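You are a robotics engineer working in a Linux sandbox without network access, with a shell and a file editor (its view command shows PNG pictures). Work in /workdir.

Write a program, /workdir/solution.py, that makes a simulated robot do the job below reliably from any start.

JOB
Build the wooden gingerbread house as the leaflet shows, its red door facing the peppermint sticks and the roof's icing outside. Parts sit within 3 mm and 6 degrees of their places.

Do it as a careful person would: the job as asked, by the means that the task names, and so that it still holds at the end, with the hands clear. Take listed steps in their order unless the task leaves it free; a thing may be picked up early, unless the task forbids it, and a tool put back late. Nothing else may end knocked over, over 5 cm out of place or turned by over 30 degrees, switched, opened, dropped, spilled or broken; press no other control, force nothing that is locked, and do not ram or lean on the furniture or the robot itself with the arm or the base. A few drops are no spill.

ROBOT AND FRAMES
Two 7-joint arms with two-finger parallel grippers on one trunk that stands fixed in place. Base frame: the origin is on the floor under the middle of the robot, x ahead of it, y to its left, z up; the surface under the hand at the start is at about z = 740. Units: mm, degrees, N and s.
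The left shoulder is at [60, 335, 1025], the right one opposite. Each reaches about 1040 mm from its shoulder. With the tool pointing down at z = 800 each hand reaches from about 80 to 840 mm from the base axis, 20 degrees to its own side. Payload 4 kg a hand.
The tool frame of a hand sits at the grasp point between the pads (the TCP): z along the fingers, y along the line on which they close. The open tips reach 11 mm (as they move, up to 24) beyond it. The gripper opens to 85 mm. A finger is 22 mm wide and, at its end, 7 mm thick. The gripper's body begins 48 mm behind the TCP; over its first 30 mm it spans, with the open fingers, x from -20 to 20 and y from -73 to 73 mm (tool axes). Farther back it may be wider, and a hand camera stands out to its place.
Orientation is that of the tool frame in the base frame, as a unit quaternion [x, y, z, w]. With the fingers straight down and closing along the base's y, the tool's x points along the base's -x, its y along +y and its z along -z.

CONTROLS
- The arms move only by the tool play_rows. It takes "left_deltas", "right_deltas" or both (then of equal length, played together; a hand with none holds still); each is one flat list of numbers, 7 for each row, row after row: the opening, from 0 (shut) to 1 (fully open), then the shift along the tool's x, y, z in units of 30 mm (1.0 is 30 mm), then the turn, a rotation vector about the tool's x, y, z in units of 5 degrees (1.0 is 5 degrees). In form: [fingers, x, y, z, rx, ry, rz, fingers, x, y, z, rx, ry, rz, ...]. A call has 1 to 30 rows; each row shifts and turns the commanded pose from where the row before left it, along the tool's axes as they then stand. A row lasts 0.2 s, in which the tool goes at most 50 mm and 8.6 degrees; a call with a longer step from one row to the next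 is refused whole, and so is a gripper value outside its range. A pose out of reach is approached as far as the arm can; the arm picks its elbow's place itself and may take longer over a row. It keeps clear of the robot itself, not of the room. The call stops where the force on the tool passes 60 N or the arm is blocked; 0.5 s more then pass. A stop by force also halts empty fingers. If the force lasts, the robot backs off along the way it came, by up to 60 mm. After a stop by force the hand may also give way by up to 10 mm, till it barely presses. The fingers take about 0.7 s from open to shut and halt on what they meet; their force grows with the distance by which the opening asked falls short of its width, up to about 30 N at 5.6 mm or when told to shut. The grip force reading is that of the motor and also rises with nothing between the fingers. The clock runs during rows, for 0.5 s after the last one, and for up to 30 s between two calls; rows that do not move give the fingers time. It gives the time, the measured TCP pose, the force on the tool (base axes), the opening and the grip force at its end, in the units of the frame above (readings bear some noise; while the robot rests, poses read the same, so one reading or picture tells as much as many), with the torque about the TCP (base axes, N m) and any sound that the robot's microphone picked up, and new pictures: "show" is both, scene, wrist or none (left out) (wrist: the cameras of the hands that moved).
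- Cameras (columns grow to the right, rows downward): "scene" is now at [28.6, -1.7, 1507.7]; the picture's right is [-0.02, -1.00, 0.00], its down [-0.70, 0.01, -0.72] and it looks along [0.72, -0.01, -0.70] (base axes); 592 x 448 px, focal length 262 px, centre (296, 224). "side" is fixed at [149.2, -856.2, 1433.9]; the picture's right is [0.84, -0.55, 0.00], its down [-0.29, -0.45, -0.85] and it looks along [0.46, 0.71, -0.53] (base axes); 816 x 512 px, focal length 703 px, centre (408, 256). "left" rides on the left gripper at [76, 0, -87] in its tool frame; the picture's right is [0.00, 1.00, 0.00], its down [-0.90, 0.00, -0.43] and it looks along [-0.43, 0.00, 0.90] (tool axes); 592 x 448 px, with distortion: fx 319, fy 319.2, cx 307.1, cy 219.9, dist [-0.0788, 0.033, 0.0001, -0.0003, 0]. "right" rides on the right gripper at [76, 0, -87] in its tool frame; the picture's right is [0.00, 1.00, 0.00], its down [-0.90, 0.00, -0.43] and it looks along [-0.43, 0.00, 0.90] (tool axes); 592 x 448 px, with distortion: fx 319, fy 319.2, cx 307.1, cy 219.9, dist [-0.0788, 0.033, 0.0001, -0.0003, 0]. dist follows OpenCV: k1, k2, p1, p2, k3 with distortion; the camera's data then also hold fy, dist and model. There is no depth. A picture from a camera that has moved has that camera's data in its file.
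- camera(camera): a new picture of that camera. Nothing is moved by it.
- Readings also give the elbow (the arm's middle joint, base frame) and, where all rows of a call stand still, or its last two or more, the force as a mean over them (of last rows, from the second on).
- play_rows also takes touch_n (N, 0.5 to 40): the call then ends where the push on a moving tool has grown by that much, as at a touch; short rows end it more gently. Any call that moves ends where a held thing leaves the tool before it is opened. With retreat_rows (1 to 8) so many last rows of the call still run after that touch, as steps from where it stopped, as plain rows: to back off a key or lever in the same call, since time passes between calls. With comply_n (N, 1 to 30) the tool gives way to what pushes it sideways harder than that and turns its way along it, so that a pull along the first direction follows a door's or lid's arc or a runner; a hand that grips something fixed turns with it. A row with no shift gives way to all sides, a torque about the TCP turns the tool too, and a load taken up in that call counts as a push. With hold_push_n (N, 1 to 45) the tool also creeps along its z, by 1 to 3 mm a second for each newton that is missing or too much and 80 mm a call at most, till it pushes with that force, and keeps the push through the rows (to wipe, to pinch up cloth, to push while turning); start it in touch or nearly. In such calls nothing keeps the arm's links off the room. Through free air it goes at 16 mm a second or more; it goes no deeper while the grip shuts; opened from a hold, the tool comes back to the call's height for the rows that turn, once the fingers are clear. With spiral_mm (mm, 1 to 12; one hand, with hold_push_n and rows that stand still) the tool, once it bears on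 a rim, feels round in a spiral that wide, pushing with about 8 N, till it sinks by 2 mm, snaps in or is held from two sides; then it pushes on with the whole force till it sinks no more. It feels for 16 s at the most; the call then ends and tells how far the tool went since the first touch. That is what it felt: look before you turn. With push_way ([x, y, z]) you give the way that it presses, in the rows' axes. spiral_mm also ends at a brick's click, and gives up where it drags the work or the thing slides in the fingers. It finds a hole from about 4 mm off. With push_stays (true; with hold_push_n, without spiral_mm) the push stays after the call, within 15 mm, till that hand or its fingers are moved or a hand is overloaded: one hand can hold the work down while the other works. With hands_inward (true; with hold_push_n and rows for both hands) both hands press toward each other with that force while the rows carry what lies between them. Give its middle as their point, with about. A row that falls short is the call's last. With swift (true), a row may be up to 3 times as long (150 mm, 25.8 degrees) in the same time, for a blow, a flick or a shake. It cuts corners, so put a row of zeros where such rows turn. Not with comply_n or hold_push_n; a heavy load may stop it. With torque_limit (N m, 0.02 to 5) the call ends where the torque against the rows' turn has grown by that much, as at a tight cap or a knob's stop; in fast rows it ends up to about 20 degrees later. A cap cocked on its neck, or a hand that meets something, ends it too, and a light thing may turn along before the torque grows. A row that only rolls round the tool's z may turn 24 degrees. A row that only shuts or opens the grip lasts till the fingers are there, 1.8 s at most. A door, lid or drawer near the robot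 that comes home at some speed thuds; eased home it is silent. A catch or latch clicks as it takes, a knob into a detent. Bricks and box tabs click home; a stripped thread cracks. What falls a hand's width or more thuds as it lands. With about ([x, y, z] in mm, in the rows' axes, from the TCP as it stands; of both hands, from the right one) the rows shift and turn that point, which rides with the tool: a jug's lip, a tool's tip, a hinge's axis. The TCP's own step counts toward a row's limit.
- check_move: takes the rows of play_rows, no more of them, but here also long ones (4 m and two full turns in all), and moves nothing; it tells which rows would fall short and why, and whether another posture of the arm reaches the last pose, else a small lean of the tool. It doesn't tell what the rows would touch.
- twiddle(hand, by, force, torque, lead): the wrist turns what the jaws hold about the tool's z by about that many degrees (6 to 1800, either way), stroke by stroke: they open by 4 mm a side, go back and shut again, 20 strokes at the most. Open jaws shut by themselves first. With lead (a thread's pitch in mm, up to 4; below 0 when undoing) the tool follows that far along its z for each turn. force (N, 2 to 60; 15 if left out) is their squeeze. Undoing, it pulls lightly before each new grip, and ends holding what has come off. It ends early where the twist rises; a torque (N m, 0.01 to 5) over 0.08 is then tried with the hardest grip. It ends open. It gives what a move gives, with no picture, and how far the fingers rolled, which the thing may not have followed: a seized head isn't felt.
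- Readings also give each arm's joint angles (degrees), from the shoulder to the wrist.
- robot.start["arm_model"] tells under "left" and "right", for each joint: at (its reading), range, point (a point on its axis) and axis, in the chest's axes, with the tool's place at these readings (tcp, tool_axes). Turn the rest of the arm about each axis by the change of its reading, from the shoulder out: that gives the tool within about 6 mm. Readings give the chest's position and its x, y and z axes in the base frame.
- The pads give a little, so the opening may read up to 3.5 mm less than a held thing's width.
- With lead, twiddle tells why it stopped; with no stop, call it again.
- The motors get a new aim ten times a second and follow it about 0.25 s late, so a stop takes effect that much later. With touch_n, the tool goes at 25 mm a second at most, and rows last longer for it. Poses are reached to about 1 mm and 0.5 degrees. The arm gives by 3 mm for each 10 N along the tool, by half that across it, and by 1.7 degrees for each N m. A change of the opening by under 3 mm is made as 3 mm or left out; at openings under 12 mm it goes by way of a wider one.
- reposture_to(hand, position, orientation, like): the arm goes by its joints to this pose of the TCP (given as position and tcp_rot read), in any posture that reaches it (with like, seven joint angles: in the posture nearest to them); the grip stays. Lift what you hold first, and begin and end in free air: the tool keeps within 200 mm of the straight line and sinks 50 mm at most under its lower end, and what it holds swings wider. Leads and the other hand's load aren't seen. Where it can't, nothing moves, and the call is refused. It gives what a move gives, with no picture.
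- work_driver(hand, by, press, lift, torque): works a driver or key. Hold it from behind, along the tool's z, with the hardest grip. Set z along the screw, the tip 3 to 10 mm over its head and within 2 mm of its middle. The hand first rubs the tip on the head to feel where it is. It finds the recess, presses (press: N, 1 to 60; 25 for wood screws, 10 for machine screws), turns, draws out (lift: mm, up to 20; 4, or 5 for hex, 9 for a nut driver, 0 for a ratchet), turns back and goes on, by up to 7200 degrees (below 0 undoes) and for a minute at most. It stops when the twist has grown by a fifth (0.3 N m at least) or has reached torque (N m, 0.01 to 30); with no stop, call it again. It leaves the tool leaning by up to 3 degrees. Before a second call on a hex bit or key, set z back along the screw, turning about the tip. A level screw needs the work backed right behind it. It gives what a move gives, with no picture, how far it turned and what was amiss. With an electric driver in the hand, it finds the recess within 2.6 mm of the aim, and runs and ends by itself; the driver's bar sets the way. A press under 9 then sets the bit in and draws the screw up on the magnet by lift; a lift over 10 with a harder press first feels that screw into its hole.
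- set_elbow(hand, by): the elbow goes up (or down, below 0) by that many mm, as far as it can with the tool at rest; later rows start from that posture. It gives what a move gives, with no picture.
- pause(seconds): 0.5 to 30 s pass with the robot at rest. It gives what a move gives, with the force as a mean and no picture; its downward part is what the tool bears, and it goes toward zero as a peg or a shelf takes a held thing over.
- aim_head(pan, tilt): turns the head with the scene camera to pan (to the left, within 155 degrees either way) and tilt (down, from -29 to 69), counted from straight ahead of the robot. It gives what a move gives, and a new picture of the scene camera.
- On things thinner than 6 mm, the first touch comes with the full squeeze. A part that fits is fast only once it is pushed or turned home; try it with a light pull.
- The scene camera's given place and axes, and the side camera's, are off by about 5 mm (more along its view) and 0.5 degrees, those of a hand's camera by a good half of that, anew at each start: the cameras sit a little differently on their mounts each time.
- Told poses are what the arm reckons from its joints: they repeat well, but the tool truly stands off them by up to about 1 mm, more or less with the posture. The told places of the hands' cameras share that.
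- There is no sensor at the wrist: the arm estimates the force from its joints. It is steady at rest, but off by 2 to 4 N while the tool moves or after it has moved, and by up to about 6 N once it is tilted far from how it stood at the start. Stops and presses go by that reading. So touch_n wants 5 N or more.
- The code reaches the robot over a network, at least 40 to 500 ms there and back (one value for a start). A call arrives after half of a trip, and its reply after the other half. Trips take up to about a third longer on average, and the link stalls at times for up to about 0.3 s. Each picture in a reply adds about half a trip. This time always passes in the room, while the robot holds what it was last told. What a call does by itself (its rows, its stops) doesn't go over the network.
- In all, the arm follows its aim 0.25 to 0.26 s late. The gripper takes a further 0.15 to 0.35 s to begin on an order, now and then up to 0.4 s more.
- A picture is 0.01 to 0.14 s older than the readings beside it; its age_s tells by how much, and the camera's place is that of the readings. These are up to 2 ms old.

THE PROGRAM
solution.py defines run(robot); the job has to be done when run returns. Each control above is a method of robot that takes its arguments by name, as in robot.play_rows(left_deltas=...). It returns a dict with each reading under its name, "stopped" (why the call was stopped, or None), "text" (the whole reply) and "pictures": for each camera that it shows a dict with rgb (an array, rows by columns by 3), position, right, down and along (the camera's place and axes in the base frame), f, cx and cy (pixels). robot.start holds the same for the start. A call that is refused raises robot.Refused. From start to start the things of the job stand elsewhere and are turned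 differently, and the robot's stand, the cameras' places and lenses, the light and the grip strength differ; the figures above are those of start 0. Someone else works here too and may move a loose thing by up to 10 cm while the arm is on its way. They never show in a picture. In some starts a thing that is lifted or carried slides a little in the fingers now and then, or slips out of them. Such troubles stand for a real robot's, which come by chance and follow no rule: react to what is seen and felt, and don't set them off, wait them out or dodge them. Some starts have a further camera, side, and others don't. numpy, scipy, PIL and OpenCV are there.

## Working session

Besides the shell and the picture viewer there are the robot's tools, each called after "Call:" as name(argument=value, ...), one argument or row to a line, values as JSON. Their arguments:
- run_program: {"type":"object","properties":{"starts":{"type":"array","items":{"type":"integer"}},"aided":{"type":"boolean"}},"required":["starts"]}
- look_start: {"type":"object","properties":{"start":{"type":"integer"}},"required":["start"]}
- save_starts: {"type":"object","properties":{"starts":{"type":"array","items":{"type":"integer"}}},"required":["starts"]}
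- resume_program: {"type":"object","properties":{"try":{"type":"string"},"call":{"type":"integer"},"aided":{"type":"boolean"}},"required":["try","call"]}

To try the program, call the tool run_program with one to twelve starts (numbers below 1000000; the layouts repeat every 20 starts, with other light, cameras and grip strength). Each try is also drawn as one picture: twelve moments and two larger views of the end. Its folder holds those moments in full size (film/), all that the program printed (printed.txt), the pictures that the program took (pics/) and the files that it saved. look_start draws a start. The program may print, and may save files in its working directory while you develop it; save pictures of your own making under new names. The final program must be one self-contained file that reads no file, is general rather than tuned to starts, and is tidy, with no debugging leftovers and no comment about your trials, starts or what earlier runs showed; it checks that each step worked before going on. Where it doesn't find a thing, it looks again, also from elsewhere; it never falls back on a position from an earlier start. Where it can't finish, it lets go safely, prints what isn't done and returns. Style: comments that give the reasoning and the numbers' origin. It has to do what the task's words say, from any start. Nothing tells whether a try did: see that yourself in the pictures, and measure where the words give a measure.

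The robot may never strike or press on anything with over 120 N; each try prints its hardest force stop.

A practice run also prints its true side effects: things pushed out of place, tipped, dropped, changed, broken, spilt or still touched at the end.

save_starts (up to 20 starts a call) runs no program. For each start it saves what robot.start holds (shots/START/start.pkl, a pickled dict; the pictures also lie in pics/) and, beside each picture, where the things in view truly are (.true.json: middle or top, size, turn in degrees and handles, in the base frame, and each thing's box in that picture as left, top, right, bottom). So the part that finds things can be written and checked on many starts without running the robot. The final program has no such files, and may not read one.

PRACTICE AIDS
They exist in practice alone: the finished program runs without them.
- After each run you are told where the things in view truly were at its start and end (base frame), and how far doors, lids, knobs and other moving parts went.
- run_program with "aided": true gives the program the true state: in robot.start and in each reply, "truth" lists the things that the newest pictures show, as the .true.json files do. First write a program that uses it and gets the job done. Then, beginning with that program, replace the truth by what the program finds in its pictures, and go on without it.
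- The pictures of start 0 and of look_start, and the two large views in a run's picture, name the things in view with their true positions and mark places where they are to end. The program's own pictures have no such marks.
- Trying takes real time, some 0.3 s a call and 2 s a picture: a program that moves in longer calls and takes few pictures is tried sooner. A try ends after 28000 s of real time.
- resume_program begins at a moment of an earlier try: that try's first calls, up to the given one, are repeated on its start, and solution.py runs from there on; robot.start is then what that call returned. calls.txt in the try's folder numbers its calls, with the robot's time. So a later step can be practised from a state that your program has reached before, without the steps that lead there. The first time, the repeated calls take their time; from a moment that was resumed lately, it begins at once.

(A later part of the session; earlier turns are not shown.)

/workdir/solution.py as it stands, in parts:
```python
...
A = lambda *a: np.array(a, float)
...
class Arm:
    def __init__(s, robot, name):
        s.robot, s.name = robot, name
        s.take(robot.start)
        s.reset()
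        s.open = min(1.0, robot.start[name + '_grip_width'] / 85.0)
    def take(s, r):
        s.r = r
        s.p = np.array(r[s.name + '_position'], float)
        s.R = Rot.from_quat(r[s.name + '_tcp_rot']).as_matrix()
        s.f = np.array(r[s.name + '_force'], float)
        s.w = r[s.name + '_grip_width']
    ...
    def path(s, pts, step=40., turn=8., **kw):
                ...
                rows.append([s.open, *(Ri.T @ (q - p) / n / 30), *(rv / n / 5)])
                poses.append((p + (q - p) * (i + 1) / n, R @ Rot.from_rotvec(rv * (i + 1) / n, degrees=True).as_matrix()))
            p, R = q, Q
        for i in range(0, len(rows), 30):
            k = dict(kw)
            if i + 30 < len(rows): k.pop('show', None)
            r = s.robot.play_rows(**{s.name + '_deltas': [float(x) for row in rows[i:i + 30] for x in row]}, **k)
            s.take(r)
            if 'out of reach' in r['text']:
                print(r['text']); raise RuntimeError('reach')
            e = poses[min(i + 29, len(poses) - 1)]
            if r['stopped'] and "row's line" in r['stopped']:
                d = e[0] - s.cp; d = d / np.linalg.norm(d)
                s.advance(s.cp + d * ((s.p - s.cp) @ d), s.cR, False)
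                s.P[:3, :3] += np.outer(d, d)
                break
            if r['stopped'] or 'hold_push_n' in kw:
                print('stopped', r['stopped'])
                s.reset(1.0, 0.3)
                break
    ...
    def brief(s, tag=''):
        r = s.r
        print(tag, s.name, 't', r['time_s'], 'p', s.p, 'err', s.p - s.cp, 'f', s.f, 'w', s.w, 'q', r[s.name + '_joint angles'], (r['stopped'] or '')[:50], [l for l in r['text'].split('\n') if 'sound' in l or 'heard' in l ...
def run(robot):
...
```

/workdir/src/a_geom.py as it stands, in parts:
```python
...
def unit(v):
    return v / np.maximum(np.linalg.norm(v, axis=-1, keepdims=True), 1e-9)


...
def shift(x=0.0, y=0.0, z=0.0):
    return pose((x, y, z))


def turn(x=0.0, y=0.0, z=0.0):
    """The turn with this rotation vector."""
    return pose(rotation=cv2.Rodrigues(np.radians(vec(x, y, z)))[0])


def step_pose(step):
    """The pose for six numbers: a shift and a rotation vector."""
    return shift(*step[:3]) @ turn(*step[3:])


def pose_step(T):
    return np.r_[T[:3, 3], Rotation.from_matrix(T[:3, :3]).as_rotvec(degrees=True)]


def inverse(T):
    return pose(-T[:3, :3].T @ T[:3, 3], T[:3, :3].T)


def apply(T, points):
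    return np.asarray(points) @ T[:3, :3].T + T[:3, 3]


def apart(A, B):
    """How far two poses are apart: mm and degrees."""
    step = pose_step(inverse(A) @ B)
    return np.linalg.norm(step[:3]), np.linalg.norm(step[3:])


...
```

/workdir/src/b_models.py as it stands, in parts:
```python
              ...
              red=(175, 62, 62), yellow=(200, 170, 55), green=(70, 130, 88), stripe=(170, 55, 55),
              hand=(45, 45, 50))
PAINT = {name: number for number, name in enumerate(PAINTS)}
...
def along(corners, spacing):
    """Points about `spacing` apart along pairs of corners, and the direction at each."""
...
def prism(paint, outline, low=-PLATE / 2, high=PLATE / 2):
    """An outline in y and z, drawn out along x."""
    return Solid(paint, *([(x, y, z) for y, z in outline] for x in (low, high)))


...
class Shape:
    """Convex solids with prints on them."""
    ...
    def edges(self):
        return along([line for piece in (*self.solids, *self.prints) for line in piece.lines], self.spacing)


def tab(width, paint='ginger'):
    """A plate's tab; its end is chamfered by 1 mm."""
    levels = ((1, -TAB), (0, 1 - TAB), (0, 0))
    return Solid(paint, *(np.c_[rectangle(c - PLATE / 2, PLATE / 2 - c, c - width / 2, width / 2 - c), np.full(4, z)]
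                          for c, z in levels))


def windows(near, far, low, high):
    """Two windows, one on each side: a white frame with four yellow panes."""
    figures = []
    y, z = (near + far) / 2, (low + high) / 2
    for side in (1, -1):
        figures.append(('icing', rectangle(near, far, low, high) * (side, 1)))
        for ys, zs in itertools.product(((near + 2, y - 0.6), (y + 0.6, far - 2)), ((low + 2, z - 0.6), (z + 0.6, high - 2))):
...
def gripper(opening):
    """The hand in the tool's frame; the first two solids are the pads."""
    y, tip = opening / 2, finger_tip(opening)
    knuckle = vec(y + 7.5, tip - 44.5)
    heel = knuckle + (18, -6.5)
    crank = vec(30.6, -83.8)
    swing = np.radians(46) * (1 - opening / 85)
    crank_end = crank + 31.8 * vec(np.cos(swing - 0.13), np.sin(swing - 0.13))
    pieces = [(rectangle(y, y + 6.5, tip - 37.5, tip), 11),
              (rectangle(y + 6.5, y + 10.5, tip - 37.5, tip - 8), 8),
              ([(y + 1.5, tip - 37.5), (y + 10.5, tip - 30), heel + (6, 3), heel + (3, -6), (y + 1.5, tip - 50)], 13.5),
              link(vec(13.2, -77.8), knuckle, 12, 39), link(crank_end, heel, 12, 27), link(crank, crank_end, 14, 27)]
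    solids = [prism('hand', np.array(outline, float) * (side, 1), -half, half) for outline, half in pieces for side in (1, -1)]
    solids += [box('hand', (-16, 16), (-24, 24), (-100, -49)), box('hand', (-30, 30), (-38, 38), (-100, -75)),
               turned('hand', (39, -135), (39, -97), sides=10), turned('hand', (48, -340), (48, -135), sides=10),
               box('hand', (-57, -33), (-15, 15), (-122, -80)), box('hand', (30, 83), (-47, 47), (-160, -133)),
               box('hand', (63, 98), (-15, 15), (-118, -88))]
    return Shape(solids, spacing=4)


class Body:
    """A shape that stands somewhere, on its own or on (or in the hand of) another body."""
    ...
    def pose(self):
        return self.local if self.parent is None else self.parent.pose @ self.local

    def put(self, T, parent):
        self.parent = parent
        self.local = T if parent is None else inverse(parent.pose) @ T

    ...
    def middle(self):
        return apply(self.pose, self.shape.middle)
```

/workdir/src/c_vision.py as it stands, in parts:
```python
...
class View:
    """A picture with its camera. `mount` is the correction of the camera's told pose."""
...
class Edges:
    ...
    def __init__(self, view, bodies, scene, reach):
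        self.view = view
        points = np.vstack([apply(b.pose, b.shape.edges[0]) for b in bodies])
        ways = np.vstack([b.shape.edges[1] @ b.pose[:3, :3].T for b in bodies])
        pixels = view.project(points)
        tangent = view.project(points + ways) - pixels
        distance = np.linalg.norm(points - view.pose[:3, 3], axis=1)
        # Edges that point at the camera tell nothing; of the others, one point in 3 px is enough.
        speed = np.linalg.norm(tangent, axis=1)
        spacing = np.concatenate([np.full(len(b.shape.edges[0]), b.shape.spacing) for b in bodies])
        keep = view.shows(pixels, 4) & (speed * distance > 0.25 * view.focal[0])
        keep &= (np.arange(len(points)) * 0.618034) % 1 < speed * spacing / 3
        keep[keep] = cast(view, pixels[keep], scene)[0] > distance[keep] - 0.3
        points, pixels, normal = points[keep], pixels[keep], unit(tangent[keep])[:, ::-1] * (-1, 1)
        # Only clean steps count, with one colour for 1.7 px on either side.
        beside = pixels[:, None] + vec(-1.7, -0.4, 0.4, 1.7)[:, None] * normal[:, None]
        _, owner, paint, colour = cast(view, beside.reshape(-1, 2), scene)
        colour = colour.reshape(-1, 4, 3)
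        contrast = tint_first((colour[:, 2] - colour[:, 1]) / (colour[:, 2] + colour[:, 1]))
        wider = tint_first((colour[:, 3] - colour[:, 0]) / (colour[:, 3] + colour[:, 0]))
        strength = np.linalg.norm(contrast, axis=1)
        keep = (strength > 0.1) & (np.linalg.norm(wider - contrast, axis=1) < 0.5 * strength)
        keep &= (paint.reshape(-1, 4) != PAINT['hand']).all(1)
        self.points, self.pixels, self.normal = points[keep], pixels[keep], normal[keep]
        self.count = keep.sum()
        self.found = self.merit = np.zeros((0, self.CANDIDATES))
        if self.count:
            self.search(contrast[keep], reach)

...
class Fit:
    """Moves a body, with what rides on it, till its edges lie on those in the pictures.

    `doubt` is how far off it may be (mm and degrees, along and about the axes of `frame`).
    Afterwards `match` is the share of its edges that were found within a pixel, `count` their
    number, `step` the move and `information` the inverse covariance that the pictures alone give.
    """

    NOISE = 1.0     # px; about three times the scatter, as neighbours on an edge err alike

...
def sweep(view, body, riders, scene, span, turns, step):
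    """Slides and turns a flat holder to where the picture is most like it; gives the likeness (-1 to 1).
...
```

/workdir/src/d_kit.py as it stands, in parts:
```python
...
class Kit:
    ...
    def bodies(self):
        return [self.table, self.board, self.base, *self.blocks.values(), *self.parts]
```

```bash
cd /workdir; df -h . | tail -1; du -sh runs; cat runs/002_start0/pics/007_left.json; head -12 runs/002_start0/calls.txt | cut -c1-200; ls runs/008_start1/pics | head -5
python - <<'E'
import re
s=open('src/b_models.py').read()
s=s.replace("""              hand=(45, 45, 50))""","""              hand=(45, 45, 50), pad=(55, 55, 60))""")
s=s.replace("""    solids = [prism('hand', np.array(outline, float) * (side, 1), -half, half) for outline, half in pieces for side in (1, -1)]
""","""    solids = [prism('hand' if k else 'pad', np.array(outline, float) * (side, 1), -half, half)
              for k, (outline, half) in enumerate(pieces) for side in (1, -1)]
""")
s=s.replace("""    return Shape(solids, spacing=4)
""","""    return Shape(solids, spacing=1)
""")
s=s.replace("""        return along([line for piece in (*self.solids, *self.prints) for line in piece.lines], self.spacing)
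""","""        return along([line for piece in (*self.solids, *self.prints) for line in piece.lines], self.spacing)

    @functools.cached_property
    def frame(self):
        \"\"\"Points along the solids' edges: where two convex solids meet, an edge of one is in the other.\"\"\"
        points = along([line for solid in self.solids for line in solid.lines], max(3, self.radius / 40))[0]
        points = np.vstack([self.corners, points])
        return points[np.unique(np.round(points / 2), axis=0, return_index=True)[1]]

    def gap(self, points, limit):
        \"\"\"How near these points come (a little too near off corners), if nearer than `limit`.\"\"\"
        points = points[((points > self.low - limit) & (points < self.high + limit)).all(1)]
        if not len(points):
            return limit
        return min(limit, *((s.planes[:, :3] @ points.T + s.planes[:, 3:]).max(0).min() for s in self.solids))
""")
s=s.replace("""        return apply(self.pose, self.shape.middle)

""","""        return apply(self.pose, self.shape.middle)


def clearance(shape, T, bodies, limit):
    \"\"\"The least gap, up to `limit`, between a shape at pose T and the bodies; below 0 they overlap.\"\"\"
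    back = inverse(T)
    for body in bodies:
        relative = back @ body.pose
        middle = apply(relative, body.shape.middle)
        if np.linalg.norm(middle - np.clip(middle, shape.low, shape.high)) < body.shape.radius + limit:
            limit = shape.gap(apply(relative, body.shape.frame), limit)
            limit = body.shape.gap(apply(inverse(relative), shape.frame), limit)
    return limit

""")
open('src/b_models.py','w').write(s)
s=open('src/c_vision.py').read()
s=s.replace("""        keep &= (paint.reshape(-1, 4) != PAINT['hand']).all(1)
""","""        # The hands are modelled roughly, but for their pads.
        unsure = [PAINT['hand']] if bodies[0].name == 'hand' else [PAINT['hand'], PAINT['pad']]
        keep &= ~np.isin(paint.reshape(-1, 4), unsure).any(1)
""")
open('src/c_vision.py','w').write(s)
E
cat > src/e_arm.py <<'E'
# ---------------------------------------------------------------- moving

class Trouble(Exception):
    """A step didn't go as planned; the caller looks again and decides what to do."""


def hand_pose(position, yaw, lean=(0, 0)):
    """Fingers down, turned by `yaw` about the vertical, then leaned by a level rotation vector."""
    return pose(position) @ turn(*lean) @ turn(z=yaw) @ FINGERS_DOWN


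class Arm:
    """One arm with its gripper and its camera."""

    # A posture well inside all joint ranges, elbow up and outward (the two arms read alike
    # in mirrored postures). With the elbow straight up the arm may flip over at its shoulder.
    POSTURE = [-15.0, 38.0, -55.0, 95.0, 32.0, 65.0, 55.0]

    def __init__(self, robot, name):
        self.robot, self.name = robot, name
        self.side = 1 if name == 'left' else -1
        self.hand = Body('hand', gripper(85), np.eye(4))
        self.mount, self.white = np.eye(4), vec(200, 200, 200)
        self.read(robot.start)
        self.opening = min(self.width, 85)
        self.trust(self.at, 0.3, 0.08)

    @property
    def at(self):
        return self.hand.local

    def read(self, reply):
        self.reply = reply
        self.width = reply[self.name + '_grip_width']
        self.joints = np.array(reply[self.name + '_joint angles'])
        self.hand.local = pose(reply[self.name + '_position'], Rotation.from_quat(reply[self.name + '_tcp_rot']).as_matrix())
        self.hand.shape = gripper(int(np.clip(round(self.width), 0, 85)))

    # Rows add to the commanded pose, which isn't told, and friction in the joints stops the tool
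    # about 0.5 mm off it. So `aim` follows the commanded pose with a Kalman filter over the readings.

    def trust(self, T, mm, degrees):
        self.aim = T.copy()
        self.spread = np.diag([mm ** 2] * 3 + [degrees ** 2] * 3)

    def advance(self, T, free):
        way = T[:3, 3] - self.aim[:3, 3]
        carry = np.eye(6)
        carry[:3, 3:] = np.radians(np.cross(np.eye(3), way).T)
        self.spread = carry @ self.spread @ carry.T + np.diag([0.03 ** 2] * 3 + [0.005 ** 2] * 3)
        self.aim = T.copy()
        if free and np.linalg.norm(way) > 8:
            miss = np.r_[self.at[:3, 3] - T[:3, 3], pose_step(self.at @ inverse(T))[3:]]
            gain = self.spread @ np.linalg.inv(self.spread + np.diag([0.5 ** 2] * 3 + [0.15 ** 2] * 3))
            self.spread = self.spread - gain @ self.spread
            step = gain @ miss
            self.aim = pose(T[:3, 3] + step[:3], (turn(*step[3:]) @ T)[:3, :3])

    def rows(self, waypoints, step, swing):
        """Rows along straight lines through the waypoints, and the pose after each row."""
        rows, poses, last = [], [], self.aim
        for goal in waypoints:
            way, about = goal[:3, 3] - last[:3, 3], pose_step(inverse(last) @ goal)[3:]
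            count = int(max(1, np.ceil(np.linalg.norm(way) / step), np.ceil(np.linalg.norm(about) / swing)))
            for _ in range(count):
                move = last[:3, :3].T @ way / count
                rows.append([self.opening / 85, *(move / 30), *(about / count / 5)])
                last = last @ step_pose(np.r_[move, about / count])
                poses.append(last)
        return rows, poses

    def deltas(self, rows):
        return {self.name + '_deltas': [float(value) for row in rows for value in row]}

    def can_follow(self, waypoints):
        rows, _ = self.rows(waypoints, 400, 80)
        return 'would fall short' not in self.robot.check_move(**self.deltas(rows[:30]))['text']

    def move(self, *waypoints, step=40.0, swing=8.0, touch=None, **options):
        """Goes through the waypoints. With `touch` (N) it stops at a touch and then gives True."""
        rows, poses = self.rows(waypoints, step, swing)
        if touch:
            options['touch_n'] = touch
        for first in range(0, len(rows), 30):
            self.read(self.robot.play_rows(**self.deltas(rows[first:first + 30]), **options))
            end, stopped = poses[first:first + 30][-1], self.reply['stopped']
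            if stopped and "row's line" in stopped:
                way = unit(end[:3, 3] - self.aim[:3, 3])
                self.advance(pose(way * ((self.at[:3, 3] - self.aim[:3, 3]) @ way)) @ self.aim, False)
                self.spread[:3, :3] += np.outer(way, way)
                return True
            off = apart(self.at, end)
            if stopped or off[0] > 12 or off[1] > 4 or 'out of reach' in self.reply['text']:
                self.trust(self.at, 1.0, 0.3)
                raise Trouble(stopped or 'the %s hand fell short of its aim' % self.name)
            self.advance(end, not touch and off[0] < 2.5 and first + 30 >= len(rows))
        return False

    def grip(self, opening):
        self.opening = min(opening, 85)
        self.move(self.aim)

    def settle(self, goal):
        """Comes to the goal and then pushes the aim on by what friction has left over."""
        self.move(goal, step=10)
        for _ in range(3):
            miss = goal[:3, 3] - self.at[:3, 3]
            if np.linalg.norm(miss[:2]) < 0.3:
                break
            self.move(shift(*np.clip(miss[:2], -1, 1)) @ self.aim)

    def reposture(self, goal, like):
        self.read(self.robot.reposture_to(hand=self.name, position=goal[:3, 3].tolist(), like=list(like),
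                                          orientation=Rotation.from_matrix(goal[:3, :3]).as_quat().tolist()))
        self.trust(self.at, 0.5, 0.15)

    def look(self):
        return View(self.robot.camera(camera=self.name)['pictures'][self.name], self.mount, self.white)

    def yaw_and_lean(self, T):
        """The arguments of hand_pose for T. The last joint can't pass its stop, which it meets when the
        hand is turned some 35 degrees inward from yaw 0, so yaw counts on from there."""
        axis = np.cross(-UP, T[:3, 2])
        lean = unit(axis) * np.degrees(np.arctan2(np.linalg.norm(axis), -T[2, 2]))
        level = turn(*-lean) @ T @ FINGERS_DOWN
        yaw = np.degrees(np.arctan2(level[1, 0], level[0, 0]))
        return self.side * ((self.side * yaw + 40) % 360 - 40), lean[:2]

    def between(self, A, B):
        """Waypoints from A to B that turn the way which the last joint allows."""
        (yaw_a, lean_a), (yaw_b, lean_b) = self.yaw_and_lean(A), self.yaw_and_lean(B)
        count = int(max(abs(yaw_b - yaw_a), np.linalg.norm(lean_b - lean_a)) / 40) + 1
        return [hand_pose(A[:3, 3] + s * (B[:3, 3] - A[:3, 3]), yaw_a + s * (yaw_b - yaw_a), lean_a + s * (lean_b - lean_a))
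                for s in np.arange(1, count + 1) / count]


def calibrate(arm, base, shots, with_pads):
    """Finds how a hand's camera sits on its mount, and with that where the base is.

    Each shot is a view, the tool's pose then, and the fit of a body in it: of the base, which stands
    level and still while the hand turns over it, or of the hand's own pads.
    """
    start = base.pose

    def misses(x):
        out = [x[:3] / 4, x[3:6] / 0.4, pose_step(start @ step_pose(x[6:]))[3:5] / 0.05]
        for view, tool, seen, whiten, is_base in shots:
            if is_base or with_pads:
                expected = inverse(view.told @ step_pose(x[:6])) @ (start @ step_pose(x[6:]) if is_base else tool)
                out.append(whiten @ pose_step(inverse(seen) @ expected))
        return np.concatenate(out)

    x = least_squares(misses, np.zeros(12), loss='soft_l1').x
    arm.mount = step_pose(x[:6])
    base.put(start @ step_pose(x[6:]), None)
    return misses(x)


def shot(view, tool, body, fit, mm, degrees):
    """A record for calibrate; mm and degrees are the error that the picture can't show."""
    covariance = np.linalg.inv(fit.information + np.eye(6) * 1e-3) + np.diag([mm ** 2] * 3 + [degrees ** 2] * 3)
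    return view, tool, inverse(view.pose) @ body.pose, np.linalg.inv(np.linalg.cholesky(covariance)), body.name != 'hand'


E
cat > dev/rec.py <<'E'
import pickle, time
np.set_printoptions(suppress=True, precision=2, linewidth=200)
class Rec:
    """dev only: records every call so a run can be replayed offline"""
    def __init__(s, robot):
        s._r = robot; s.Refused = robot.Refused; s.start = robot.start
        s._f = open('rec.pkl', 'wb'); s._dump(('start', {}, s._pack(robot.start)))
    def _dump(s, x): pickle.dump(x, s._f); s._f.flush()
    def _pack(s, r):
        r = dict(r)
        if r.get('pictures'):
            r['pictures'] = {k: {**p, 'rgb': cv2.imencode('.png', np.asarray(p['rgb']))[1]} for k, p in r['pictures'].items()}
        return r
    def __getattr__(s, name):
        f = getattr(s._r, name)
        def call(**kw):
            try: r = f(**kw)
            except s.Refused as e:
                s._dump((name, kw, ('refused', str(e)))); raise
            s._dump((name, kw, s._pack(r))); return r
        return call
E
cat > dev/e6.py <<'E'
def run(robot):
    robot = Rec(robot)
    v = View(robot.start['pictures']['scene'])
    kit = Kit(shift(500, 0, 774))
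    sweep(v, kit.base, [], [], 300, range(-40, 41, 20), 20); sweep(v, kit.base, [], [], 24, range(-15, 16, 3), 4)
    kit = Kit(kit.base.pose)
    B = kit.base.pose[:3, 3]
    arms = [Arm(robot, 'left'), Arm(robot, 'right')]
    def say(a, tag):
        print(tag, a.name, a.reply['time_s'], 'err', pose_step(inverse(a.aim) @ a.at), 'q', a.joints, 'elbow', np.array(a.reply[a.name + '_elbow']) - (0, B[1], 0))
    def go(a, T):
        w = a.between(a.aim, T)
        if not a.can_follow(w):
            print('CANNOT', T[:3, 3], a.robot.check_move(**a.deltas(a.rows(w, 400, 80)[0]))['text'][:300]); return False
        try: a.move(*w)
        except Trouble as e: print('TROUBLE', e)
        say(a, 'go'); return True
    park = lambda a: hand_pose((B[0] + 30, B[1] + a.side * 300, 1010), a.side * 90)
    for a in arms:
        say(a, 'start')
        a.reposture(park(a), a.POSTURE); say(a, 'repost'); print(a.reply['text'][:200])
    for a in arms:
        a.opening = 50
        for yaw in (90, 0, 90, 180):
            T = hand_pose(B + (0, 0, 100), a.side * yaw) @ shift(30)
            go(a, T); a.look()
        go(a, hand_pose(B + (0, 0, 150), a.side * 90)); a.look()
        a.opening = 26
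        go(a, hand_pose(B + (0, 0, 80), a.side * 90, (a.side * -30, 0))); a.look()
        a.opening = 85
        go(a, hand_pose(B + (0, 0, 150), a.side * 90))
        K = B + (10, a.side * 250, 0)
        go(a, hand_pose(K + (0, 0, 200), a.side * 90)); a.look()
        if abs(B[0] - 500) < 20:
            for x, h, yaw, lean in ((-80, 120, 0, (0, 0)), (-120, 110, 0, (0, -20)), (-30, 150, 0, (0, 0)), (20, 170, 0, (0, 0)), (40, 170, 0, (0, -10)), (40, 170, 90, (0, 0)),
                                    (60, 160, 180, (0, 0)), (0, 150, 180, (0, 0)), (-50, 120, 180, (0, 0)), (-60, 110, 180, (0, 15))):
                if go(a, hand_pose(K + (x, 0, h), a.side * yaw, lean)): a.look()
        else:
            for x, h, yaw in ((105, 140, 90), (55, 140, 90), (5, 140, 90), (-45, 110, 90), (-100, 100, 90), (-100, 200, 90), (-100, 200, 0), (100, 200, 0)):
                if go(a, hand_pose(K + (x, 0, h), a.side * yaw)): a.look()
        go(a, park(a))
    a = arms[1]
    go(a, hand_pose(B + (170, -250, 260), 0)); a.look()
    a.robot.set_elbow(hand='right', by=-30)
E
cat > dev/mk.sh <<'E'
#!/bin/bash
# usage: mk.sh file...  -> solution.py from the library and these files
cd /workdir; cat src/[a-y]_*.py "$@" > solution.py; python -m py_compile solution.py && wc -l solution.py
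E
chmod +x dev/mk.sh; dev/mk.sh dev/rec.py dev/e6.py
```

```text
/dev/vda        252G  1.9G   80G   3% /
329M	runs
{"position": [388.9, -1.7, 1009.9], "right": [-0.0006, 1.0, -0.0013], "down": [0.9029, 0.0011, 0.4297], "along": [0.4297, -0.0009, -0.9029], "f": 319.0, "cx": 307.1, "cy": 219.9, "fy": 319.2, "dist": [-0.0788, 0.033, 0.0001, -0.0003, 0], "model": "radial", "age_s": 0.026}1 1.6 s play_rows
2 1.8 s camera
3 3.9 s play_rows
4 6.4 s play_rows
5 9.0 s play_rows
6 9.2 s camera
7 11.0 s play_rows
8 11.1 s camera
9 13.5 s play_rows
10 14.8 s play_rows
11 14.9 s camera
12 16.6 s play_rows
000_left.json
000_left.png
000_right.json
000_right.png
000_scene.json
867 solution.py
```

Call:
run_program(
  starts=[0,19,15,16],
  aided=true,
)

```text
start 0: the program ran to its end; ended at 116 s after 116 calls; force stops 0; side effects: none; picture: runs/009_start0/film.png
truly, at the start (base frame, mm): door gable middle [562.0, 250.0, 825.0], turned -90.0 degrees; window gable middle [614.0, 250.0, 825.0], turned -90.0 degrees; side wall panel middle [514.0, 250.0, 799.0], turned -90.0 degrees; side wall panel middle [464.0, 250.0, 799.0], turned -90.0 degrees; roof panel middle [617.0, -250.0, 801.0], turned -90.0 degrees; roof panel middle [567.0, -250.0, 801.0], turned -90.0 degrees; chimney middle [504.0, -250.0, 792.0], turned -90.0 degrees; fir tree middle [409.0, 290.0, 802.0], turned -90.0 degrees; fir tree middle [409.0, 210.0, 802.0], turned -90.0 degrees; peppermint stick middle [464.0, -195.0, 790.0], turned -90.0 degrees; peppermint stick middle [464.0, -305.0, 790.0], turned -90.0 degrees; red gumdrop middle [409.0, -305.0, 777.0], turned -90.0 degrees; yellow gumdrop middle [409.0, -195.0, 777.0], turned -90.0 degrees; green gumdrop middle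 [409.0, -250.0, 777.0], turned -90.0 degrees; slotted block middle [509.0, -250.0, 763.0], turned -90.0 degrees; slotted block middle [509.0, 250.0, 763.0], turned -90.0 degrees
truly, at the end (base frame, mm): door gable middle [562.0, 250.0, 825.0], turned -90.0 degrees; window gable middle [614.0, 250.0, 825.0], turned -90.0 degrees; side wall panel middle [514.0, 250.0, 799.0], turned -90.0 degrees; side wall panel middle [464.0, 250.0, 799.0], turned -90.0 degrees; roof panel middle [617.0, -250.0, 801.0], turned -90.0 degrees; roof panel middle [567.0, -250.0, 801.0], turned -90.0 degrees; chimney middle [504.0, -250.0, 792.0], turned -90.0 degrees; fir tree middle [409.0, 290.0, 802.0], turned -90.0 degrees; fir tree middle [409.0, 210.0, 802.0], turned -90.0 degrees; peppermint stick middle [464.0, -195.0, 790.0], turned -90.0 degrees; peppermint stick middle [464.0, -305.0, 790.0], turned -90.0 degrees; red gumdrop middle [409.0, -305.0, 777.0], turned -90.0 degrees; yellow gumdrop middle [409.0, -195.0, 777.0], turned -90.0 degrees; green gumdrop middle [409.0, -250.0, 777.0], turned -90.0 degrees; slotted block middle [509.0, 250.0, 763.0], turned -90.0 degrees; gingerbread house leaflet middle [828.0, -344.0, 873.0], turned -81.0 degrees
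.9 1293. ]
go right 68.7 err [-0.32 -0.38  0.19 -0.14 -0.19 -0.  ] q [  7.7  54.4 -62.3  83.1  49.5  72.  104.6] elbow [ 397.  -292.9 1273.9]
go right 72.2 err [-0.02 -0.14  0.08 -0.07 -0.18  0.13] q [ 18.9  50.7 -42.1  73.   34.1  68.8  27.4] elbow [ 368.  -231.9 1293.9]
go right 75.6 err [-0.12  0.2   0.51  0.11 -0.07  0.28] q [ 24.4  46.3 -20.6  72.1  16.2  64.4 -46.5] elbow [ 338.1 -210.1 1316.9]
go right 79.2 err [-0.55 -0.05  0.34 -0.06  0.21 -0.13] q [ 14.8  45.3 -43.5  73.9  30.8  72.4  31.6] elbow [ 348. -262. 1324.]
go right 81.3 err [-0.85 -0.72  0.72  0.08 -0.21 -0.05] q [-10.7  53.1 -56.2  97.9  28.1  33.4  42.3] elbow [ 386.1 -399.8 1281.1]
go right 83.4 err [ 0.43 -0.84  0.17 -0.13  0.    0.01] q [ 15.   45.2 -43.5  73.8  30.9  72.5  31.1] elbow [ 347.  -260.2 1324.1]
go right 85.7 err [-0.25 -0.05  0.31 -0.28 -0.01  0.  ] q [-21.1  32.  -49.5  89.1  25.4  70.5  57.4] elbow [ 261.1 -416.2 1384. ]
go right 89.4 err [-0.33  0.08  0.58 -0.09 -0.3   0.12] q [-34.   42.2 -72.8 111.2  46.2  62.8 121.4] elbow [ 284.9 -494.1 1341. ]
go right 91.2 err [ 0.04  0.19  0.55  0.31 -0.12 -0.16] q [-33.7  22.9 -67.3 136.7  67.5  33.6  93.5] elbow [ 186.2 -426.1 1415.1]
go right 93.0 err [-0.14  0.09  0.1   0.11  0.   -0.21] q [-31.1  43.4 -71.2  99.2  43.7  70.5 128.7] elbow [ 298.9 -485.  1335.2]
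go right 94.5 err [-0.23  0.97  0.73  0.22 -0.   -0.21] q [-27.   46.2 -69.1  87.6  43.9  76.9 133.7] elbow [ 322.9 -473.9 1320. ]
go right 96.0 err [ 0.06 -0.1   0.25  0.1   0.22 -0.12] q [-29.6  42.6 -69.2  94.6  49.5  66.3 129.4] elbow [ 299.1 -477.1 1338. ]
go right 99.5 err [-0.1  -0.1   0.6  -0.08 -0.08  0.32] q [-17.8  38.5 -47.   84.   29.1  70.1  56.8] elbow [ 304.1 -416.1 1357.2]
go right 103.0 err [ 0.18  0.28  0.11  0.11  0.32 -0.11] q [ -5.1  35.5 -23.5  81.3  14.7  65.9 -20.4] elbow [ 301.  -357.1 1369. ]
go right 104.4 err [-0.91 -0.    0.64 -0.    0.43 -0.  ] q [ -6.3  29.  -24.2  95.1  13.6  58.4 -22.3] elbow [ 260.2 -357.9 1393.9]
go right 105.9 err [-0.01  0.46 -0.37  0.    0.22  0.  ] q [ -6.2  26.  -24.  106.6  13.6  50.  -24.3] elbow [ 239.9 -355.8 1404. ]
go right 107.4 err [-0.17 -0.09  0.43 -0.02 -0.16 -0.11] q [ -6.6  36.  -25.4  94.3  11.3  67.7 -21.8] elbow [ 303.  -364.  1367.1]
go right 110.9 err [ 0.18 -0.35  0.01  0.08 -0.08  0.15] q [-26.5  32.2 -50.7  81.6  25.1  77.9  64.8] elbow [ 254. -435. 1383.]
go right 114.1 err [ 0.18  0.02 -0.   -0.11  0.    0.11] q [ -8.1  54.6 -61.   38.2  46.8 102.1 154.4] elbow [ 394.9 -386.1 1273. ]

start 19: the program ran to its end; ended at 107 s after 104 calls; force stops 0; side effects: none; picture: runs/009_start19/film.png
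truly, at the start (base frame, mm): door gable middle [462.0, 150.0, 825.0], turned -90.0 degrees; window gable middle [514.0, 150.0, 825.0], turned -90.0 degrees; side wall panel middle [414.0, 150.0, 799.0], turned -90.0 degrees; side wall panel middle [364.0, 150.0, 799.0], turned -90.0 degrees; roof panel middle [517.0, -350.0, 801.0], turned -90.0 degrees; roof panel middle [467.0, -350.0, 801.0], turned -90.0 degrees; chimney middle [404.0, -350.0, 792.0], turned -90.0 degrees; fir tree middle [309.0, 190.0, 802.0], turned -90.0 degrees; fir tree middle [309.0, 110.0, 802.0], turned -90.0 degrees; peppermint stick middle [364.0, -295.0, 790.0], turned -90.0 degrees; peppermint stick middle [364.0, -405.0, 790.0], turned -90.0 degrees; red gumdrop middle [309.0, -405.0, 777.0], turned -90.0 degrees; yellow gumdrop middle [309.0, -295.0, 777.0], turned -90.0 degrees; green gumdrop middle [309.0, -350.0, 777.0], turned -90.0 degrees; slotted block middle [409.0, -350.0, 763.0], turned -90.0 degrees; slotted block middle [409.0, 150.0, 763.0], turned -90.0 degrees
truly, at the end (base frame, mm): door gable middle [462.0, 150.0, 825.0], turned -90.0 degrees; window gable middle [514.0, 150.0, 825.0], turned -90.0 degrees; side wall panel middle [414.0, 150.0, 799.0], turned -90.0 degrees; side wall panel middle [364.0, 150.0, 799.0], turned -90.0 degrees; roof panel middle [517.0, -350.0, 801.0], turned -90.0 degrees; roof panel middle [467.0, -350.0, 801.0], turned -90.0 degrees; chimney middle [404.0, -350.0, 792.0], turned -90.0 degrees; fir tree middle [309.0, 190.0, 802.0], turned -90.0 degrees; fir tree middle [309.0, 110.0, 802.0], turned -90.0 degrees; peppermint stick middle [364.0, -295.0, 790.0], turned -90.0 degrees; peppermint stick middle [364.0, -405.0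, 790.0], turned -90.0 degrees; red gumdrop middle [309.0, -405.0, 777.0], turned -90.0 degrees; yellow gumdrop middle [309.0, -295.0, 777.0], turned -90.0 degrees; green gumdrop middle [309.0, -350.0, 777.0], turned -90.0 degrees; slotted block middle [409.0, 150.0, 763.0], turned -90.0 degrees; gingerbread house leaflet middle [745.0, -375.0, 873.0], turned -88.0 degrees
  528.9 1284.1]
go left 58.7 err [ 0.46  1.05  0.1   0.15  0.   -0.15] q [-28.   29.9 -71.   95.4  29.2  75.9  41.8] elbow [ 236.1  531.1 1393.1]
go right 61.4 err [-0.16  0.09  0.01  0.17 -0.14  0.06] q [ 13.6  34.1 -34.9 101.8  24.   52.1  30.8] elbow [ 288.1 -186.  1375. ]
go right 64.9 err [ 0.01  0.25 -0.65 -0.05 -0.08 -0.18] q [ -3.6  39.3 -60.9 109.6  41.6  56.5 103.5] elbow [ 321.  -258.9 1354. ]
go right 68.4 err [-0.24  0.18 -0.77  0.06  0.05  0.13] q [ 13.5  33.7 -34.8 102.   23.5  51.8  31.1] elbow [ 284.9 -185.9 1377.1]
go right 72.0 err [ 0.55  0.39 -0.4  -0.   -0.1  -0.01] q [ 24.   30.3 -10.9 101.1   7.2  49.3 -38.1] elbow [ 255. -153. 1389.]
go right 75.5 err [-0.49  0.16 -1.56  0.13 -0.01 -0.07] q [  7.1  27.6 -37.9 101.1  19.4  58.2  37.8] elbow [ 251.2 -216.9 1400. ]
go right 77.4 err [ 0.32  0.12 -0.58  0.28  0.14  0.07] q [-23.9  41.2 -53.2 120.1   8.8  22.3  63.7] elbow [ 306. -352. 1345.]
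go right 79.2 err [-0.42 -0.01 -0.59 -0.15  0.29  0.29] q [  8.2  26.9 -36.  101.7  18.3  57.1  38.4] elbow [ 246.  -214.1 1402. ]
go right 81.6 err [-0.43 -0.38 -0.72 -0.07  0.24  0.28] q [-30.8  14.3 -34.1 106.9   8.9  61.3  83. ] elbow [ 143.  -291.1 1432.9]
go right 83.6 err [ 0.28 -0.06 -0.11  0.    0.15  0.15] q [-21.4  31.8 -29.5  94.   17.5  58.9  76.2] elbow [ 262.  -320.1 1383.9]
go right 85.1 err [-0.16 -0.03 -0.78 -0.29  0.16  0.3 ] q [-24.5  25.9 -30.8 103.7  15.9  54.4  76.7] elbow [ 222.3 -314.9 1404.7]
go right 86.6 err [-0.09 -0.22 -0.18 -0.3   0.    0.3 ] q [-27.7  20.2 -32.2 112.6  13.7  50.7  78.2] elbow [ 183.1 -305.9 1420.9]
go right 88.1 err [-0.56 -0.06 -0.36 -0.08  0.08  0.31] q [-29.3  17.8 -31.9 123.6  13.9  41.8  77.9] elbow [ 165.9 -301.1 1426. ]
go right 89.5 err [-0.1  -0.08 -0.37 -0.16  0.    0.15] q [-32.5  12.8 -33.1 133.3  11.7  36.2  80.3] elbow [ 131.9 -287.9 1436.1]
go right 91.2 err [ 0.33 -0.22 -0.56 -0.31  0.01  0.3 ] q [-39.1  -1.1 -34.2 121.7  -0.7  58.9  94.9] elbow [  47.2 -232.1 1445.1]
go right 96.5 err [-0.2  -0.1  -0.4  -0.34  0.23  0.  ] q [ 95.1 -29.5  72.3 123.8  29.7  68.8 143.2] elbow [  87.9 -434.1 1394. ]
go right 98.7 err [-0.43  0.4   0.46 -0.33  0.42  0.22] q [134.4 -42.  106.3  90.9  40.4  78.7 147.2] elbow [ 264.1 -423.  1341.2]
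go right 102.2 err [ 0.   -0.1   0.18  0.   -0.   -0.16] q [122.7 -18.9 121.5 100.6  17.1  70.1  84.3] elbow [ 143.9 -336.  1425. ]
go right 105.4 err [-0.24 -0.16 -0.07 -0.44  0.32 -0.11] q [142.9 -45.2 107.   70.3  42.3  92.5 152.8] elbow [ 303.1 -400.9 1326. ]

start 15: the program ran to its end; ended at 104 s after 116 calls; force stops 0; side effects: none; picture: runs/009_start15/film.png
truly, at the start (base frame, mm): door gable middle [562.0, 350.0, 825.0], turned -90.0 degrees; window gable middle [614.0, 350.0, 825.0], turned -90.0 degrees; side wall panel middle [514.0, 350.0, 799.0], turned -90.0 degrees; side wall panel middle [464.0, 350.0, 799.0], turned -90.0 degrees; roof panel middle [617.0, -150.0, 801.0], turned -90.0 degrees; roof panel middle [567.0, -150.0, 801.0], turned -90.0 degrees; chimney middle [504.0, -150.0, 792.0], turned -90.0 degrees; fir tree middle [409.0, 390.0, 802.0], turned -90.0 degrees; fir tree middle [409.0, 310.0, 802.0], turned -90.0 degrees; peppermint stick middle [464.0, -95.0, 790.0], turned -90.0 degrees; peppermint stick middle [464.0, -205.0, 790.0], turned -90.0 degrees; red gumdrop middle [409.0, -205.0, 777.0], turned -90.0 degrees; yellow gumdrop middle [409.0, -95.0, 777.0], turned -90.0 degrees; green gumdrop middle [409.0, -150.0, 777.0], turned -90.0 degrees; slotted block middle [509.0, 350.0, 763.0], turned -90.0 degrees; slotted block middle [509.0, -150.0, 763.0], turned -90.0 degrees
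truly, at the end (base frame, mm): door gable middle [562.0, 350.0, 825.0], turned -90.0 degrees; window gable middle [614.0, 350.0, 825.0], turned -90.0 degrees; side wall panel middle [514.0, 350.0, 799.0], turned -90.0 degrees; side wall panel middle [464.0, 350.0, 799.0], turned -90.0 degrees; roof panel middle [617.0, -150.0, 801.0], turned -90.0 degrees; roof panel middle [567.0, -150.0, 801.0], turned -90.0 degrees; chimney middle [504.0, -150.0, 792.0], turned -90.0 degrees; fir tree middle [409.0, 390.0, 802.0], turned -90.0 degrees; fir tree middle [409.0, 310.0, 802.0], turned -90.0 degrees; peppermint stick middle [464.0, -95.0, 790.0], turned -90.0 degrees; peppermint stick middle [464.0, -205.0, 790.0], turned -90.0 degrees; red gumdrop middle [409.0, -205.0, 777.0], turned -90.0 degrees; yellow gumdrop middle [409.0, -95.0, 777.0], turned -90.0 degrees; green gumdrop middle [409.0, -150.0, 777.0], turned -90.0 degrees; slotted block middle [509.0, 350.0, 763.0], turned -90.0 degrees; gingerbread house leaflet middle [844.0, -125.0, 873.0], turned -101.0 degrees
33.8 1259.9]
go right 60.7 err [ 0.1   0.19 -0.31 -0.16 -0.07 -0.26] q [ 25.1  55.9 -49.4  66.3  40.8  74.2 109. ] elbow [ 376.1 -290.1 1263.9]
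go right 63.9 err [ 0.3  -0.07 -0.6  -0.   -0.16  0.  ] q [ 35.   56.6 -30.1  53.1  25.7  75.8  30.5] elbow [ 350.  -234.9 1259. ]
go right 67.2 err [-0.17 -0.23 -0.93 -0.01  0.08  0.01] q [ 37.6  53.8 -12.2  53.8  10.3  73.1 -47.9] elbow [ 332.  -228.  1274.1]
go right 70.4 err [-1.23  0.18  0.01 -0.27  0.14  0.08] q [ 31.6  50.6 -31.   56.4  24.2  78.1  32.3] elbow [ 338.9 -266.1 1294. ]
go right 72.3 err [ 0.16  0.07 -0.41 -0.12 -0.16 -0.1 ] q [  4.9  54.  -50.1  88.2  25.8  33.7  36.9] elbow [ 397.1 -409.  1276. ]
go right 74.4 err [-0.    0.08  0.69  0.07 -0.07 -0.  ] q [ 32.8  50.6 -28.4  55.7  22.1  78.3  33.5] elbow [ 335.  -259.9 1293.9]
go right 76.5 err [ 0.33 -0.75 -0.73 -0.06  0.1  -0.17] q [  1.9  30.6 -31.8  83.7  16.5  70.2  54.4] elbow [ 272.  -429.  1389.2]
go right 79.8 err [ 0.64 -0.26  0.26  0.11 -0.1  -0.22] q [-10.5  35.9 -55.1 105.3  34.9  57.6 120.9] elbow [ 297.  -482.1 1368.8]
go right 81.3 err [ 0.22 -0.01  0.13  0.11  0.07 -0.02] q [  5.9  19.7 -40.6 129.   54.9  32.7  90.3] elbow [ 198.1 -423.1 1422. ]
go right 83.0 err [-0.07  0.54 -0.35 -0.01 -0.1  -0.11] q [ -9.   37.  -52.1  93.9  31.7  64.9 128.7] elbow [ 305.  -477.2 1363.8]
go right 84.2 err [ 0.63 -0.37 -0.16  0.11  0.   -0.12] q [ -7.3  40.7 -51.   82.4  32.3  72.2 133.3] elbow [ 328.1 -472.1 1347. ]
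go right 85.5 err [ 0.46 -0.26 -0.9   0.    0.13  0.1 ] q [ -7.6  36.6 -49.6  89.3  37.7  61.5 128.7] elbow [ 303.9 -470.  1365.1]
go right 88.7 err [-0.2   0.7  -1.    0.   -0.16  0.32] q [  4.2  36.7 -27.9  78.3  17.5  69.3  56.1] elbow [ 309.2 -418.  1364. ]
go right 92.0 err [-0.16  0.08 -1.05 -0.21 -0.01  0.22] q [ 16.7  36.7  -4.9  75.6   3.4  68.  -22. ] elbow [ 302.  -363.  1362.9]
go right 93.4 err [-0.09  0.   -0.98 -0.21  0.11 -0.  ] q [ 18.4  30.3  -5.4  89.2   3.4  60.6 -24.6] elbow [ 262.8 -368.  1387.9]
go right 94.7 err [-0.46 -0.19  0.02 -0.33  0.11 -0.  ] q [ 20.3  27.4  -5.6 101.1   3.6  51.7 -27.6] elbow [ 243. -368. 1399.]
go right 95.9 err [-0.34  0.28 -0.5   0.21  0.28 -0.14] q [ 16.   36.1  -7.6  89.6  -1.4  68.2 -21.9] elbow [ 299.  -366.9 1365.2]
go right 99.2 err [-0.74 -0.52 -0.63 -0.07 -0.08  0.15] q [ -2.1  28.8 -28.5  78.7  13.8  75.9  63.2] elbow [ 260.  -444.  1394.9]
go right 102.2 err [ 0.49  0.39  0.23 -0.    0.33  0.22] q [  7.6  54.9 -42.3  28.1  34.2 103.  153.2] elbow [ 399.9 -392.1 1269.9]

start 16: the program ran to its end; ended at 137 s after 104 calls; force stops 0; side effects: none; picture: runs/009_start16/film.png
truly, at the start (base frame, mm): door gable middle [512.0, 200.0, 825.0], turned -90.0 degrees; window gable middle [564.0, 200.0, 825.0], turned -90.0 degrees; side wall panel middle [464.0, 200.0, 799.0], turned -90.0 degrees; side wall panel middle [414.0, 200.0, 799.0], turned -90.0 degrees; roof panel middle [567.0, -300.0, 801.0], turned -90.0 degrees; roof panel middle [517.0, -300.0, 801.0], turned -90.0 degrees; chimney middle [454.0, -300.0, 792.0], turned -90.0 degrees; fir tree middle [359.0, 240.0, 802.0], turned -90.0 degrees; fir tree middle [359.0, 160.0, 802.0], turned -90.0 degrees; peppermint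 stick middle [414.0, -245.0, 790.0], turned -90.0 degrees; peppermint stick middle [414.0, -355.0, 790.0], turned -90.0 degrees; red gumdrop middle [359.0, -355.0, 777.0], turned -90.0 degrees; yellow gumdrop middle [359.0, -245.0, 777.0], turned -90.0 degrees; green gumdrop middle [359.0, -300.0, 777.0], turned -90.0 degrees; slotted block middle [459.0, -300.0, 763.0], turned -90.0 degrees; gingerbread house leaflet middle [763.0, -239.0, 873.0], turned -91.0 degrees
truly, at the end (base frame, mm): door gable middle [512.0, 200.0, 825.0], turned -90.0 degrees; window gable middle [564.0, 200.0, 825.0], turned -90.0 degrees; side wall panel middle [464.0, 200.0, 799.0], turned -90.0 degrees; side wall panel middle [414.0, 200.0, 799.0], turned -90.0 degrees; roof panel middle [567.0, -300.0, 801.0], turned -90.0 degrees; roof panel middle [517.0, -300.0, 801.0], turned -90.0 degrees; chimney middle [454.0, -300.0, 792.0], turned -90.0 degrees; fir tree middle [359.0, 240.0, 802.0], turned -90.0 degrees; fir tree middle [359.0, 160.0, 802.0], turned -90.0 degrees; peppermint stick middle [414.0, -245.0, 790.0], turned -90.0 degrees; peppermint stick middle [414.0, -355.0, 790.0], turned -90.0 degrees; red gumdrop middle [359.0, -355.0, 777.0], turned -90.0 degrees; yellow gumdrop middle [359.0, -245.0, 777.0], turned -90.0 degrees; green gumdrop middle [359.0, -300.0, 777.0], turned -90.0 degrees; slotted block middle [459.0, 200.0, 763.0], turned -90.0 degrees; gingerbread house leaflet middle [763.0, -239.0, 873.0], turned -91.0 degrees
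go left 74.9 err [-0.02  0.23 -0.87  0.07 -0.22 -0.31] q [-16.3  22.8 -40.1  90.5  15.4  72.3  63.4] elbow [ 211.   437.1 1414. ]
go right 78.7 err [-1.    0.08 -0.33  0.    0.1  -0.08] q [ 17.3  39.3 -33.5  91.1  24.5  57.1  31.9] elbow [ 314.1 -201.9 1353. ]
go right 83.7 err [ 0.33  0.4   0.76 -0.03 -0.    0.19] q [  2.7  44.3 -57.6  99.   42.3  61.3 105. ] elbow [ 349.9 -269.1 1329.9]
go right 88.1 err [ 0.47  0.27  0.54  0.13 -0.12 -0.15] q [ 17.3  40.1 -34.2  90.4  25.3  57.8  31.1] elbow [ 318.1 -200.2 1349. ]
go right 92.3 err [-0.13  0.01  0.7   0.21 -0.27 -0.01] q [ 26.7  36.3  -9.9  89.8   6.7  54.6 -38.7] elbow [ 284.  -167.2 1364.2]
go right 96.7 err [-0.08 -0.01  0.67  0.21  0.08 -0.07] q [ 12.6  34.  -35.6  90.4  21.3  62.6  36.6] elbow [ 288.  -230.2 1376. ]
go right 99.4 err [-0.34 -0.5   0.09  0.06 -0.07  0.02] q [-16.2  44.2 -50.7 111.5  11.8  25.1  58.3] elbow [ 336.1 -362.  1330.1]
go right 102.1 err [-0.69 -0.08  0.18  0.    0.14 -0.14] q [ 13.3  33.4 -34.3  90.8  20.5  62.1  37.3] elbow [ 283.9 -227.9 1378. ]
go right 104.8 err [ 0.45 -1.11 -0.37 -0.06  0.24 -0.33] q [-23.4  20.  -35.5 100.3  12.6  63.6  74.2] elbow [ 186.  -336.  1420.9]
go right 107.6 err [ 0.14 -0.24  0.33 -0.   -0.01 -0.3 ] q [-16.3  37.2 -31.8  85.4  20.9  63.3  70.6] elbow [ 299.9 -351.1 1362.1]
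go right 110.0 err [-0.45 -0.37 -0.16 -0.15  0.   -0.16] q [-19.   31.3 -33.   96.   19.5  58.3  69.7] elbow [ 262.  -350.  1386.1]
go right 112.3 err [-0.36 -0.81  0.43 -0.15 -0.01 -0.16] q [-21.7  25.6 -34.4 105.6  17.7  53.9  69.7] elbow [ 224.1 -346.1 1406. ]
go right 114.6 err [-0.27 -0.21  0.08 -0.15 -0.   -0.15] q [-22.5  23.  -34.2 116.8  18.2  45.1  67.7] elbow [ 207.  -342.  1412.9]
go right 116.8 err [ 0.11 -0.57 -0.19 -0.15  0.   -0.31] q [-24.4  18.1 -35.4 126.9  16.7  39.1  67.6] elbow [ 173.2 -333.2 1426.1]
go right 119.4 err [ 0.09 -0.08  0.07 -0.15 -0.   -0.  ] q [-32.    6.3 -39.5 115.9   4.7  59.2  80.2] elbow [  92.  -302.2 1443.3]
go right 123.7 err [-0.1   0.2   0.2   0.11  0.   -0.23] q [-43.3   8.4 -53.  115.6   7.8  59.6 166.8] elbow [  96.1 -317.9 1442.1]
go right 126.6 err [-0.51  0.36  0.4   0.    0.32  0.01] q [-22.3  36.2 -43.9  79.8  25.1  74.3 157. ] elbow [ 283.9 -373.  1366.9]
go right 130.8 err [ 0.47 -0.15  0.28 -0.    0.    0.31] q [-21.9  19.  -24.9  92.4   8.4  70.4  85.1] elbow [ 183.  -330.3 1423. ]
go right 134.5 err [ 0.5   0.34  0.7   0.22  0.21 -0.11] q [-15.6  41.3 -41.8  57.6  26.3  89.5 161.5] elbow [ 322.9 -355.  1343.9]
```

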